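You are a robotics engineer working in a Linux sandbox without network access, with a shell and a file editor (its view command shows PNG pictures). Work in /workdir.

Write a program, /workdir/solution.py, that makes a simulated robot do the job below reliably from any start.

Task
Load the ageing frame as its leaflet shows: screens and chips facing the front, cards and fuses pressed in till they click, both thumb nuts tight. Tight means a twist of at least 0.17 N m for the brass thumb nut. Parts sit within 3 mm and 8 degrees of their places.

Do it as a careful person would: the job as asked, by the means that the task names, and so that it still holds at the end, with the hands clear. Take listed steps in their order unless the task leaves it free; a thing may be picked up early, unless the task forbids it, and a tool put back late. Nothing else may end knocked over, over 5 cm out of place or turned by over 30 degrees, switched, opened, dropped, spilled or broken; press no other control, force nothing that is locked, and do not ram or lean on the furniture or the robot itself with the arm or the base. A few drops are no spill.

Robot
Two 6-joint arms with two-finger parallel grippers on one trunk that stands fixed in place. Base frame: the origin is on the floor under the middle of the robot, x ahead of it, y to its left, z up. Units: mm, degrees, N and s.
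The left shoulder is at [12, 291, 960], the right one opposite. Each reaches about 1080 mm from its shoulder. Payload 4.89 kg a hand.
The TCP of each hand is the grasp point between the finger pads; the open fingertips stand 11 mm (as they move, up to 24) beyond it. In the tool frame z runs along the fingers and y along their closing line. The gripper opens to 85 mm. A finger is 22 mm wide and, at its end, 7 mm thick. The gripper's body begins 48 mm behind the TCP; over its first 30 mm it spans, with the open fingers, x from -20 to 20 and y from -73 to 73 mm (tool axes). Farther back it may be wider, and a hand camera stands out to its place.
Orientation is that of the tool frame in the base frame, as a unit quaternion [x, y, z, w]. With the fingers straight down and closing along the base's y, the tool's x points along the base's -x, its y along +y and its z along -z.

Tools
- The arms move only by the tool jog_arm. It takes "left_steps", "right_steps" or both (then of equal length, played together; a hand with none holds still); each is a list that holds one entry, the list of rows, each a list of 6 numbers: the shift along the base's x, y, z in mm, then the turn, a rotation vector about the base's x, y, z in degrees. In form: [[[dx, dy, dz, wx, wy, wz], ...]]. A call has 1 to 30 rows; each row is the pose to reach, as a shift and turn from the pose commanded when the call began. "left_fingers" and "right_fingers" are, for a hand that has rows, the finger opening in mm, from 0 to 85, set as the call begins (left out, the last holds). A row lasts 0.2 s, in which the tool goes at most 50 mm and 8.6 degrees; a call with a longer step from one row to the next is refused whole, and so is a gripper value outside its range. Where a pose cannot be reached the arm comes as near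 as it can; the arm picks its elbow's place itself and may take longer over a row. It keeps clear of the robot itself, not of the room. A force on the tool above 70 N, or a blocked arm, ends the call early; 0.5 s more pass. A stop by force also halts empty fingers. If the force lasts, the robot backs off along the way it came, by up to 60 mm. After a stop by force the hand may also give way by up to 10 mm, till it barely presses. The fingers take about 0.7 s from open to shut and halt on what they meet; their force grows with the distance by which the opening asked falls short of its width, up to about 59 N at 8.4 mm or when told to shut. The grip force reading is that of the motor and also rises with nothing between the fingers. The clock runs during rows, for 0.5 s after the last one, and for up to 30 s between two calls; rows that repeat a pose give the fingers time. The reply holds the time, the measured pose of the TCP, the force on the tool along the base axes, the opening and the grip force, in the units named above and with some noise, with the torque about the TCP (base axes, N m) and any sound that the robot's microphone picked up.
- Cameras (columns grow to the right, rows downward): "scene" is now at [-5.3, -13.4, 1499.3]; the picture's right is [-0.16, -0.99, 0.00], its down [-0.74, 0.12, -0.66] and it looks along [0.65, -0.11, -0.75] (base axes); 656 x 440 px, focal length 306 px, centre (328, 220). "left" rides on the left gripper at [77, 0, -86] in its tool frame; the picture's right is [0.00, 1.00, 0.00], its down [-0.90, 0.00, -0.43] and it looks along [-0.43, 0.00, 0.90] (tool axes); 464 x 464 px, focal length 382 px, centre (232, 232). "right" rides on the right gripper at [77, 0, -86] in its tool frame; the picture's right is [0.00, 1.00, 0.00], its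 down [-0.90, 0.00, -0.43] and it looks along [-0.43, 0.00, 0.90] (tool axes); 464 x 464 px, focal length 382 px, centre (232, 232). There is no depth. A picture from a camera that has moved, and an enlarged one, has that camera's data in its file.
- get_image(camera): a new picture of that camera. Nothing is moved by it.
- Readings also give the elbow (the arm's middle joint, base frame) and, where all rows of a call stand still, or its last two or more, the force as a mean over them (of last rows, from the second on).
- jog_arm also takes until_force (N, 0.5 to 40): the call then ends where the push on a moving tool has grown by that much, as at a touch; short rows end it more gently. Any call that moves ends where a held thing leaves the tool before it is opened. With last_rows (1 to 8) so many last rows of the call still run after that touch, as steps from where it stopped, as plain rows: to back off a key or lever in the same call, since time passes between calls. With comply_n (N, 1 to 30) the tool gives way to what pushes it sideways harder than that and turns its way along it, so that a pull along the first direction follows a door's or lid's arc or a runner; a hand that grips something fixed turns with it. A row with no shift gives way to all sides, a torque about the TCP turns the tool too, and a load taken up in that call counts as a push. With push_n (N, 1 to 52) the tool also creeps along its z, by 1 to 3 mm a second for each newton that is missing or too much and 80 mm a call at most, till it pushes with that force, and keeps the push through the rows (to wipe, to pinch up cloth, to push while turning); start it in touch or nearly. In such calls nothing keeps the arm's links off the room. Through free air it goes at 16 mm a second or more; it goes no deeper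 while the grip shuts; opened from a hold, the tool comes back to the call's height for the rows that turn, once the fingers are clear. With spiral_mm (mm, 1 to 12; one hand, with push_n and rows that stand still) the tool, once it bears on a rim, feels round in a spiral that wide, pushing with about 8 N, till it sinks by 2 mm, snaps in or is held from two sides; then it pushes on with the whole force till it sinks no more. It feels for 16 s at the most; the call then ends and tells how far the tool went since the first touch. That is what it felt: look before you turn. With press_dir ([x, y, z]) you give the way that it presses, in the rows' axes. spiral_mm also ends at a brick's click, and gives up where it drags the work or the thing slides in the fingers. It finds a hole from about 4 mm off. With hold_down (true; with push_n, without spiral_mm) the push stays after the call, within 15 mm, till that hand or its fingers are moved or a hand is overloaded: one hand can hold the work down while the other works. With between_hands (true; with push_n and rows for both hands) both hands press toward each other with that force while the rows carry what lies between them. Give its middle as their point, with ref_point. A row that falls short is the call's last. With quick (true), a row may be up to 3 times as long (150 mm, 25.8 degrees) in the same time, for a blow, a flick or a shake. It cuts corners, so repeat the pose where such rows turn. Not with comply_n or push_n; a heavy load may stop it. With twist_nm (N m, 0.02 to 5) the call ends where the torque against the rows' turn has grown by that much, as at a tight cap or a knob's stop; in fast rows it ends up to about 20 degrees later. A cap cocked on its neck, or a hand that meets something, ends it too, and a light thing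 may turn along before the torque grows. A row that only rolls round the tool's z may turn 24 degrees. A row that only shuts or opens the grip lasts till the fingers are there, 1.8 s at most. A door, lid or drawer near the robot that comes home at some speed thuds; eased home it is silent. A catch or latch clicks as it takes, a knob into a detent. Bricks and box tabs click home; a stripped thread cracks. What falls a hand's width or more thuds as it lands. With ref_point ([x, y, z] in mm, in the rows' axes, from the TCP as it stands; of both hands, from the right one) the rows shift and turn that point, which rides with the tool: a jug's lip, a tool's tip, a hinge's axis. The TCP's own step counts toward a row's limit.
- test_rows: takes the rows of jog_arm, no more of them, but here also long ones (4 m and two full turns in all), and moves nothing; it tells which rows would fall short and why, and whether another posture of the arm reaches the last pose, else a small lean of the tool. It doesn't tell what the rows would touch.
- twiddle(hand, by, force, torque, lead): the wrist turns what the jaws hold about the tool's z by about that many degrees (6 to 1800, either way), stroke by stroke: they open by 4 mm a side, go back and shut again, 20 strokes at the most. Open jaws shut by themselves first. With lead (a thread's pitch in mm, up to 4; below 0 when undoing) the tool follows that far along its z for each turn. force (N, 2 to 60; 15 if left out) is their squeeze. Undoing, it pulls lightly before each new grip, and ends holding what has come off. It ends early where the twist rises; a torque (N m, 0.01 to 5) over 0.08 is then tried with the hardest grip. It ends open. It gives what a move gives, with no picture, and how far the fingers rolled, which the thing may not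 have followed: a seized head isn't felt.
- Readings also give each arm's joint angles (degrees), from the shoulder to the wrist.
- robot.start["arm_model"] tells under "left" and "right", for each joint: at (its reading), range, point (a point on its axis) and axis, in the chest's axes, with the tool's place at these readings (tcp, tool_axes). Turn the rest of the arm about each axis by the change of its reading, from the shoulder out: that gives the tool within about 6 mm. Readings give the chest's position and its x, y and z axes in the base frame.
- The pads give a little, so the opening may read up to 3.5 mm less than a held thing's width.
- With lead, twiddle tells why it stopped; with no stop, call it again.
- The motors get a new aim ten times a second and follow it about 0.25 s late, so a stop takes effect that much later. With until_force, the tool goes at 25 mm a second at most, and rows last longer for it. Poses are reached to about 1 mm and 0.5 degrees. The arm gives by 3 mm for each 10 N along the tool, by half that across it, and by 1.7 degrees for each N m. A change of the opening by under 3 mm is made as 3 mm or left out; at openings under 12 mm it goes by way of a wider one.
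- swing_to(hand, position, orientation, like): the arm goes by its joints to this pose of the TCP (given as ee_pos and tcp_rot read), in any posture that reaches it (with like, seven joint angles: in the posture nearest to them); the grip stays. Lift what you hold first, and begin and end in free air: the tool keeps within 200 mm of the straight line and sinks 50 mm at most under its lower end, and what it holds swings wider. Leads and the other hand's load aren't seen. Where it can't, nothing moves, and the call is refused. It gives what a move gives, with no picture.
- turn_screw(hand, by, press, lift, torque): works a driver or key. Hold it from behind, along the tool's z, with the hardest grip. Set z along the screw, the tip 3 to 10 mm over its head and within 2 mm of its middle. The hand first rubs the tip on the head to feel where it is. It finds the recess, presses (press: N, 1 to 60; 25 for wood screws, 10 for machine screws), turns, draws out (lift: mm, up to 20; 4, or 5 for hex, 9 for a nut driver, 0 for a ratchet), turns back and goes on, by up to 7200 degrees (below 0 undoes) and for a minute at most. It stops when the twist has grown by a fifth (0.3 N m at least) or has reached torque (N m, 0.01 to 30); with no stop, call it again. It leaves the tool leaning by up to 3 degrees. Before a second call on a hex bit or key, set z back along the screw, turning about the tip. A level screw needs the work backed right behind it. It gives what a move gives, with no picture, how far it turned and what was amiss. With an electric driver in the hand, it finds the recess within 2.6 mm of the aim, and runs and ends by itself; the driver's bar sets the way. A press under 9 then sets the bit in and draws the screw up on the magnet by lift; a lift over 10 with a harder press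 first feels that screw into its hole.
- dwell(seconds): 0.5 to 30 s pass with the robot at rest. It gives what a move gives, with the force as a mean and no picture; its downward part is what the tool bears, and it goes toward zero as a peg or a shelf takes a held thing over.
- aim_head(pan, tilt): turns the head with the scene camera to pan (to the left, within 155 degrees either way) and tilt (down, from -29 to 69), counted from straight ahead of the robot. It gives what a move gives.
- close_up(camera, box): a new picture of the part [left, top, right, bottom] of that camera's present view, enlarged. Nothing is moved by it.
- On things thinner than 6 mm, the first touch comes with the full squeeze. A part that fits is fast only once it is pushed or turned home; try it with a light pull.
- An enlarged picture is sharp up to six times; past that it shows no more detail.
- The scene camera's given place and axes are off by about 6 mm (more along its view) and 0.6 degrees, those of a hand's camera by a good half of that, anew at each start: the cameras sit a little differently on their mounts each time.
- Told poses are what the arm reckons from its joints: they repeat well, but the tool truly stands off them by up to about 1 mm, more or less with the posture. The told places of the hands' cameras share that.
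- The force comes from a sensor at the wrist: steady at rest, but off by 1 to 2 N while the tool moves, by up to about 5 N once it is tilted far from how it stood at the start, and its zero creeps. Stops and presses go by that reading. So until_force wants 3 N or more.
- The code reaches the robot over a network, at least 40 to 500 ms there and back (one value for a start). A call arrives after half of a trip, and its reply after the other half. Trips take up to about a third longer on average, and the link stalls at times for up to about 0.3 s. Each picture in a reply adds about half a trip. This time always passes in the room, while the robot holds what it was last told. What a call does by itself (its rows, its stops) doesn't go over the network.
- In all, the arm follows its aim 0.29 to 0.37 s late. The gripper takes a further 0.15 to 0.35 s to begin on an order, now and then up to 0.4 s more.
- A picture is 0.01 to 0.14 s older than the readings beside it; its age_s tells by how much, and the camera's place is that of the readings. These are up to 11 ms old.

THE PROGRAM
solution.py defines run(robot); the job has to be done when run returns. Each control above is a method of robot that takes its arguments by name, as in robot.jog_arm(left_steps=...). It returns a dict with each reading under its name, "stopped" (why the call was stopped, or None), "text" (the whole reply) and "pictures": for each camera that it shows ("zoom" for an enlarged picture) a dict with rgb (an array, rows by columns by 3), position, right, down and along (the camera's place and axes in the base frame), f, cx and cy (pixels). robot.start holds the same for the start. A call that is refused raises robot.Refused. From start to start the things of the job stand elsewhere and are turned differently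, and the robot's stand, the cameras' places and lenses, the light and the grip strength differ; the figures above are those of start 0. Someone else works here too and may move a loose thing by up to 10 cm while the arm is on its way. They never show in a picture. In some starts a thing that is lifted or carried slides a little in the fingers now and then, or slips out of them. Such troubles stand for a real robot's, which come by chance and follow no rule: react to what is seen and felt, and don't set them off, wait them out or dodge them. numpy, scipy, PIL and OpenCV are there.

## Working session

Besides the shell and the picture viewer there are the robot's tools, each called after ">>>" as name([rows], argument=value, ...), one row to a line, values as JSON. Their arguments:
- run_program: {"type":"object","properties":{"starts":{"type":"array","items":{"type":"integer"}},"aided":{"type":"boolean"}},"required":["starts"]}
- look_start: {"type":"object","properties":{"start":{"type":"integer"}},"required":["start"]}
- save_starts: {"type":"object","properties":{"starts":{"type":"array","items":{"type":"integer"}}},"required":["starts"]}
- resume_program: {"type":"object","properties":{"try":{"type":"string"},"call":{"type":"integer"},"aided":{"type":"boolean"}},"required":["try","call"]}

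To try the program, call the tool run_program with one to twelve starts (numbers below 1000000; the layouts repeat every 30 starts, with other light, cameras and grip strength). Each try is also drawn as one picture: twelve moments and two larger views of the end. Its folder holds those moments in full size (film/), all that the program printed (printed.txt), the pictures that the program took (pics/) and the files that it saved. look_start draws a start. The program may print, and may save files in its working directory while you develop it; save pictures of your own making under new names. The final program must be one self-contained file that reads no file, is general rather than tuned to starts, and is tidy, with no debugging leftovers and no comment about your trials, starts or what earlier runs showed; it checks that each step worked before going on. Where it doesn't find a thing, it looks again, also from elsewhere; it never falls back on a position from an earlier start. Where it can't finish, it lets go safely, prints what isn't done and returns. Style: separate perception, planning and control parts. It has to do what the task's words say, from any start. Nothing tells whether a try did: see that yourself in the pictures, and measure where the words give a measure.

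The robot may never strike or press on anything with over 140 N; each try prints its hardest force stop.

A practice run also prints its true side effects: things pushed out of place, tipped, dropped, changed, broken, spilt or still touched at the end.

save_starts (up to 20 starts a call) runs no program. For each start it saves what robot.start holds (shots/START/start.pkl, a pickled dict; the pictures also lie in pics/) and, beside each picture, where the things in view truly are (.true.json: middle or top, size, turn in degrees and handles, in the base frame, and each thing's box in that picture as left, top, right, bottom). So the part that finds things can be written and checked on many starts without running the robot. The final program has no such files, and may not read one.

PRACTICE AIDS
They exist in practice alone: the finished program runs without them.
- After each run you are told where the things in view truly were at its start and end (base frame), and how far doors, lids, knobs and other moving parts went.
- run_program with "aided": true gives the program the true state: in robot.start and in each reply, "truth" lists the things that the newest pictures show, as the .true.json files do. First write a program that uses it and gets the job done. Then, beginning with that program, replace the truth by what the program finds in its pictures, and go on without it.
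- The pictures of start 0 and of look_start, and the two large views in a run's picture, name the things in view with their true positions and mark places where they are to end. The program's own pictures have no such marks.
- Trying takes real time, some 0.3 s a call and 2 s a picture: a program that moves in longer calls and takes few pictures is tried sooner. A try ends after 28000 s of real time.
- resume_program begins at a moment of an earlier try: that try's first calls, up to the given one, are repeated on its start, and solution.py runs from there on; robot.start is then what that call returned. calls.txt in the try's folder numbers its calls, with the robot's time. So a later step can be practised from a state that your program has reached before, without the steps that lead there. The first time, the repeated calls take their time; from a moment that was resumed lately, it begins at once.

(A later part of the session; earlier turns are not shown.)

View /workdir/tmp/a.png

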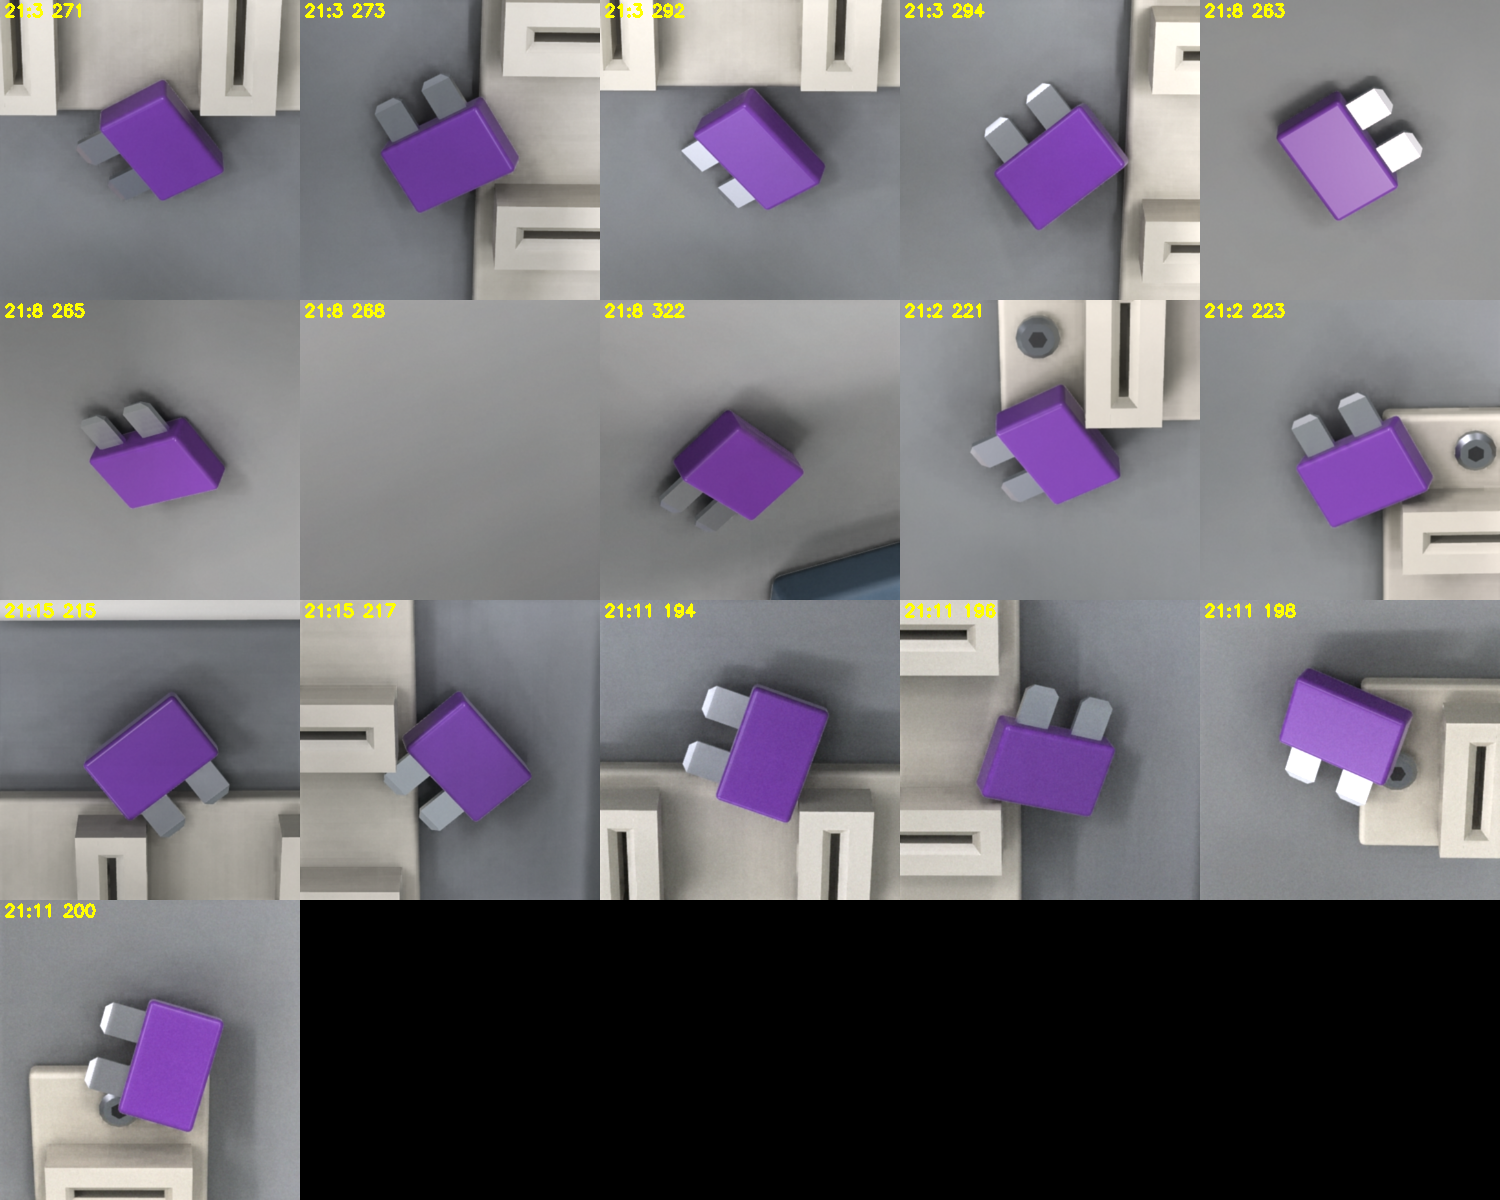

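```bash
cd /workdir && ls && wc -l src/*.py
```

```text
build.py
dev.py
dev_wrap.py
grab.py
lg.sh
lib0.py
m1.py
m2.py
m3.py
m4.py
m5.py
m6.py
off.py
pic.py
pics
replay.py
rsheet.py
runs
sheet.py
shots
solution.py
src
src_run19
start0
tmp
   164 src/10_geometry.py
   142 src/20_kit.py
   256 src/30_outline.py
   249 src/40_finding.py
   166 src/45_bench.py
    69 src/50_kinematics.py
    73 src/52_grips.py
    40 src/55_routes.py
   159 src/57_planner.py
   146 src/70_control.py
   221 src/74_station.py
   282 src/76_trip.py
    70 src/80_job.py
  2037 total
```

```bash
cd /workdir && cat src/10_geometry.py src/20_kit.py
```

```text
"""Loads the ageing frame as its leaflet shows: cards, fuses, clamp bar, thumb nuts, cradles, displays.

Parts of this file: geometry, the kit's dimensions, perception, planning, control, and the job's steps.
Units are mm, degrees and N. A pose is a 4 x 4 matrix.
"""
import itertools
import re

import cv2
import numpy as np
from scipy import ndimage
from scipy.optimize import least_squares
from scipy.spatial.transform import Rotation

# ======================================================================================================
# Geometry
# ======================================================================================================

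X, Y, Z = np.eye(3)


def turn(rotvec):
    """Pose that turns by a rotation vector."""
    result = np.eye(4)
    result[:3, :3] = Rotation.from_rotvec(np.radians(rotvec)).as_matrix()
    return result


def shift(x=0.0, y=0.0, z=0.0):
    result = np.eye(4)
    result[:3, 3] = x, y, z
    return result


def placed(position, yaw=0.0):
    """Upright pose at a position."""
    return shift(*position) @ turn(Z * yaw)


def nudge(six):
    """Pose from a shift and a rotation vector."""
    return shift(*six[:3]) @ turn(six[3:6])


def inverse(pose):
    result = np.eye(4)
    result[:3, :3] = pose[:3, :3].T
    result[:3, 3] = -pose[:3, :3].T @ pose[:3, 3]
    return result


def carry(pose, points):
    return np.asarray(points, float) @ pose[:3, :3].T + pose[:3, 3]


def rotvec_of(pose):
    return np.degrees(Rotation.from_matrix(pose[:3, :3]).as_rotvec())


def step_between(start, end):
    """Shift and rotation vector, in the base's axes, that lead from one pose to another."""
    return np.r_[end[:3, 3] - start[:3, 3], rotvec_of(end @ inverse(start))]


def stepped(pose, step):
    """The pose after a shift and a turn about its own origin, both in the base's axes."""
    result = turn(step[3:6]) @ pose
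    result[:3, 3] = pose[:3, 3] + step[:3]
    return result


def yaw_of(pose):
    return float(np.degrees(np.arctan2(pose[1, 0], pose[0, 0])))


def tilt_of(pose):
    return float(np.degrees(np.arccos(np.clip(pose[2, 2], -1, 1))))


def wrapped(angle, period=360.0):
    return (angle + period / 2) % period - period / 2


def length(vector):
    return float(np.linalg.norm(vector))


def box(xs, ys, zs):
    return np.array(list(itertools.product(xs, ys, zs)), float)


def block(x, y, size_x, size_y, zs):
    return box((x - size_x / 2, x + size_x / 2), (y - size_y / 2, y + size_y / 2), zs)


def cylinder(x, y, radius, zs, corners=24):
    angles = np.arange(corners) * 2 * np.pi / corners
    return np.array([(x + radius * np.cos(a), y + radius * np.sin(a), z) for z in zs for a in angles])


def chamfered(solid, size):
    """A box with its edges cut off, which stands in for rounded ones."""
    inward = size * np.sign(solid.mean(0) - solid)
    return np.concatenate([solid + inward * (1 - axis) for axis in (X, Y, Z)])


def carried(pose, solids):
    return [carry(pose, solid) for solid in solids]


def strut(start, end, radius):
    """Box round a round link between two points."""
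    along = (end - start) / length(end - start)
    side = np.cross(along, Z if abs(along[2]) < 0.9 else X)
    side /= length(side)
    axes = np.array([along, side, np.cross(along, side)])
    return start + box((-radius, length(end - start) + radius), (-radius, radius), (-radius, radius)) @ axes


def box_frames(solids):
    """Middles, axes and half sizes of boxes that are given by their corners."""
    corners = np.array(solids)
    edges = corners[:, [4, 2, 1]] - corners[:, :1]
    sizes = np.linalg.norm(edges, axis=2)
    return corners.mean(1), edges / sizes[..., None], sizes / 2


def clearance(first, second, enough=30.0):
    """Smallest gap between two sets of boxes, by their separating axes; below 0 where they overlap."""
    if not len(first) or not len(second):
        return enough
    first, second = np.array(first), np.array(second)
    apart = np.maximum(first.min(1)[:, None] - second.max(1), second.min(1) - first.max(1)[:, None])
    a, b = np.nonzero(apart.max(2) < enough)
    if not len(a):
        return enough
    (middle_a, axes_a, half_a), (middle_b, axes_b, half_b) = box_frames(first[a]), box_frames(second[b])
    crossed = np.cross(axes_a[:, :, None], axes_b[:, None]).reshape(-1, 9, 3)
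    sizes = np.linalg.norm(crossed, axis=2, keepdims=True)
    axes = np.concatenate([axes_a, axes_b, np.where(sizes > 0.05, crossed / np.maximum(sizes, 0.05), Z)], 1)
    gaps = np.abs(axes @ (middle_a - middle_b)[..., None])
    for box_axes, half in ((axes_a, half_a), (axes_b, half_b)):
        gaps -= np.abs(axes @ box_axes.transpose(0, 2, 1)) @ half[..., None]
    return float(min(gaps.max(1).min(), enough))


def blocked(eye, points, solids, grown=0.0):
    """Which of the points are hidden from an eye by one of the boxes."""
    hidden = np.zeros(len(points), bool)
    if len(solids):
        rays = points - eye
        just_before = 1 - 1.5 / np.linalg.norm(rays, axis=1)
        for middle, axes, half in zip(*box_frames(solids)):
            origin, heading = axes @ (eye - middle), rays @ axes.T + 1e-9
            first, second = (-half - grown - origin) / heading, (half + grown - origin) / heading
            near, far = np.minimum(first, second).max(1), np.maximum(first, second).min(1)
            hidden |= (near < far) & (near > 0) & (near < just_before)
    return hidden


def filling(solid, counts=(6, 3, 3)):
    """Points spread through a solid's bounds, clear of its faces."""
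    low, high = solid.min(0), solid.max(0)
    return box(*[low[k] + (high[k] - low[k]) * (np.arange(counts[k]) + 1) / (counts[k] + 1) for k in range(3)])
# ======================================================================================================
# The kit and the gripper
# ======================================================================================================
# A part's origin is the middle of its underside as it stands in the frame: x to the right, y to the back.
# The frame's origin is the middle of its top face.

BENCH_HEIGHT = 740.0
FRAME_HEIGHT = 28.0
FRAME_HALF = (146.0, 93.0)
CARD_ROW, FUSE_ROW = 63.3, 23.2
PATTERN_COLUMN = -87.75
CHANNEL_COLUMNS = (-31.8, 12.2, 56.2, 100.2)
SOCKET_HEIGHT = 7.0
STUD_COLUMNS = (-133.0, 133.0)
STUD_SHOULDER, STUD_TOP, THREAD_PITCH = 42.0, 61.0, 1.0
CRADLE_PLACES = ((68.0, -21.0), (-68.0, -21.0), (68.0, -69.0), (-68.0, -69.0))
PEG_OFFSET, PEG_HEIGHT = 54.0, 8.0
CRADLE_SLOT_X, CRADLE_SLOT_FLOOR, CRADLE_TOP = -8.0, 6.0, 16.0
RACK_FLOOR = 4.0

SOCKETS = ([block(PATTERN_COLUMN, CARD_ROW, 59.6, 9.0, (0, SOCKET_HEIGHT))]
           + [block(x, CARD_ROW, 41.4, 9.0, (0, SOCKET_HEIGHT)) for x in CHANNEL_COLUMNS]
           + [block(x, FUSE_ROW, 24.0, 11.5, (0, SOCKET_HEIGHT)) for x in CHANNEL_COLUMNS])
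STUDS = ([block(x, CARD_ROW, 12, 12, (0, STUD_SHOULDER)) for x in STUD_COLUMNS]
         + [block(x, CARD_ROW, 6, 6, (0, STUD_TOP)) for x in STUD_COLUMNS])
PEGS = [block(x + side * PEG_OFFSET, y, 6, 6, (0, PEG_HEIGHT)) for x, y in CRADLE_PLACES for side in (-1, 1)]
FRAME_BODY = block(0, 0, 2 * FRAME_HALF[0], 2 * FRAME_HALF[1], (-FRAME_HEIGHT, 0))

FUSE_HOLDERS, FUSE_IN_HOLDER = (-51.0, -17.0, 17.0, 51.0), 4.7
FUSE_RACK = [block(0, 0, 30, 140, (0, RACK_FLOOR))] + [block(0, y, 26, 13, (0, 11.3)) for y in FUSE_HOLDERS]
LEAFLET_WIDTH, LEAFLET_LEAN = 420.0, 28.0
LEAFLET_SHEET = carry(turn(X * -LEAFLET_LEAN), block(0, 1, LEAFLET_WIDTH, 2, (0, 300)))
LEAFLET = [carry(turn(X * -LEAFLET_LEAN), block(0, 17, LEAFLET_WIDTH + 8, 40, (0, 305))),
           block(0, 100, LEAFLET_WIDTH + 8, 200, (0, 3))]


class Kind:
    """A kind of part.

    coloured holds its solids in the cue's colour, of which the first few (badge) show nothing else;
    plain holds its other solids, and front is a dark patch on its front face.
    """

    def __init__(self, name, cue, count, coloured, plain=(), badge=None, front=None, bulk=None, period=360.0):
        self.name, self.cue, self.count, self.period = name, cue, count, period
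        self.coloured, self.plain, self.front = list(coloured), list(plain), front
        self.badge = self.coloured[:badge]
        self.bulk = bulk or self.coloured + self.plain
        self.spots = np.concatenate([filling(solid) for solid in self.badge])
        self.middle = (self.spots.min(0) + self.spots.max(0)) / 2
        self.height = float(np.concatenate(self.bulk)[:, 2].max())

    def model(self, eye):
        """What an eye at this point of the part's frame can make out, by cue."""
        if self.front is not None and eye[1] < -0.2 * length(eye):
            return {self.cue: self.coloured, "dark": [self.front]}
        return {self.cue: self.coloured}


def card_kind(name, cue, count, width):
    """A card has a thick head; its board shows its colour above the contacts and to either side of them."""
    head = block(0, 0, width, 7.8, (33.8, 44))
    board = [block(0, 0, width, 1.8, (7, 34.5))] + [block(side * (width / 2 - 1), 0, 2, 1.8, (0, 8)) for side in (-1, 1)]
    return Kind(name, cue, count, [chamfered(head, 0.7)] + board, badge=1, period=180.0,
                bulk=[head, block(0, 0, width, 1.8, (0, 34))])


PATTERN_CARD = card_kind("blue pattern card", "blue", 1, 52.0)
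DRIVER_CARD = card_kind("green driver card", "green", 4, 34.0)
FUSE_BODY = block(0, 0, 19, 5.2, (6.9, 19.1))
FUSE_BLADES = [block(x, 0, 5.2, 0.8, (0, 6.9)) for x in (-4.6, 4.6)]
FUSE = Kind("fuse", "purple", 4, [chamfered(FUSE_BODY, 0.45)], FUSE_BLADES, bulk=[FUSE_BODY] + FUSE_BLADES,
            period=180.0)
BAR = Kind("clamp bar", "red", 1, [block(0, 0, 286, 16, (0, 8))], period=180.0)
NUT = Kind("thumb nut", "brass", 2, [cylinder(0, 0, 11.9, (4, 14), 14)], bulk=[block(0, 0, 22, 22, (0, 14))],
           period=360.0 / 14)
CRADLE = Kind("cradle", "brown", 4, [block(0, 0, 122, 20, (0, 5)), box((-46, 30), (-10, 10), (4, CRADLE_TOP))],
              [box((33, 47), (-10, -2.5), (5, 52))])
DISPLAY = Kind("display", "red", 4, [box((-32.8, -20.7), (-1.3, -1.1), (48, 60))],
               [block(0, 0, 65.6, 2.3, (0, 48.5)), box((32.8, 50.5), (-1, 1), (14, 43))],
               front=box((-33, 33), (-1.2, -1.1), (0.7, 48)))
KINDS = (PATTERN_CARD, DRIVER_CARD, FUSE, BAR, NUT, CRADLE, DISPLAY)
CARDS = (PATTERN_CARD, DRIVER_CARD)

# The piece of rack that a card or a display stands in, in the part's frame.
HOLDERS = {PATTERN_CARD: [block(0, 0, 64, 36, (-RACK_FLOOR, 0)), block(0, 0, 60, 9, (0, 8))],
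           DRIVER_CARD: [block(0, 0, 64, 36, (-RACK_FLOOR, 0)), block(0, 0, 42, 9, (0, 8))],
           DISPLAY: [block(0, 0, 80, 34, (-RACK_FLOOR, 0)), block(0, 0, 76, 10, (0, 10))]}


class Seat:
    """A part's place in the frame. entry is how far above it the part first meets its socket or pin."""

    def __init__(self, name, kind, place, entry):
        self.name, self.kind, self.place, self.entry = name, kind, shift(*place), entry
        self.clicks = kind is FUSE or kind in CARDS
        self.thing = None

    def poses(self, frame):
        spins = {FUSE: (0, 180), BAR: (0, 180), NUT: range(0, 360, 45)}.get(self.kind, (0,))
        return [frame @ self.place @ turn(Z * spin) for spin in spins]


def leaflet_steps():
    """The seats, in the leaflet's order."""
    channels = list(enumerate(CHANNEL_COLUMNS, 1))
    places = list(enumerate(CRADLE_PLACES, 1))
    return ([Seat("pattern card", PATTERN_CARD, (PATTERN_COLUMN, CARD_ROW, 0), SOCKET_HEIGHT)]
            + [Seat(f"driver card {k}", DRIVER_CARD, (x, CARD_ROW, 0), SOCKET_HEIGHT) for k, x in channels]
            + [Seat(f"fuse {k}", FUSE, (x, FUSE_ROW, 0.4), SOCKET_HEIGHT - 0.4) for k, x in channels]
            + [Seat("clamp bar", BAR, (0, CARD_ROW, 44.5), 16.0)]
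            + [Seat(f"thumb nut {k}", NUT, (x, CARD_ROW, 53.0), 10.0) for k, x in enumerate(STUD_COLUMNS, 1)]
            + [Seat(f"cradle {k}", CRADLE, (x, y, 0), PEG_HEIGHT) for k, (x, y) in places]
            + [Seat(f"display {k}", DISPLAY, (x + CRADLE_SLOT_X, y, CRADLE_SLOT_FLOOR), CRADLE_TOP - CRADLE_SLOT_FLOOR)
               for k, (x, y) in places])


FINGERS_DOWN = turn(Y * 180.0)
CAMERA_ON_TOOL = shift(77.0, 0, -86.0) @ turn(Y * -25.5) @ turn(Z * 90.0)
WIDE_OPEN = 85.0


def tip_reach(opening):
    """How far the fingertips stand beyond the TCP."""
    return float(np.interp(opening, (0, 20, 30, 40, 60, 85), (24, 24, 23.4, 22.5, 19, 11)))


def finger_solids(opening):
    tip, inner = tip_reach(opening), opening / 2
    return [box((-half, half), (side * (inner + near), side * (inner + far)), (tip - back, tip - front))
            for side in (-1, 1)
            for half, near, far, front, back in ((11, 0, 7.5, 0, 38), (7.5, 7, 14, 5, 40), (14, 0, 31, 38, 56))]


def hand_solids(opening):
    """Boxes round the fingers, their links, the gripper's body, its camera and the wrist, in the tool's frame."""
    tip = tip_reach(opening)
    links = min(opening / 2 + 46, 76)
    return finger_solids(opening) + [
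        block(0, 0, 39, 2 * links, (tip - 74, tip - 54)), block(0, 0, 39, 2 * max(links, 66), (-100, tip - 74)),
        block(0, 0, 78, 78, (-200, -82)), block(0, 0, 100, 100, (-300, -200)),
        box((-58, -30), (-20, 20), (-108, -68)), box((36, 102), (-15, 15), (-125, -82))]
```

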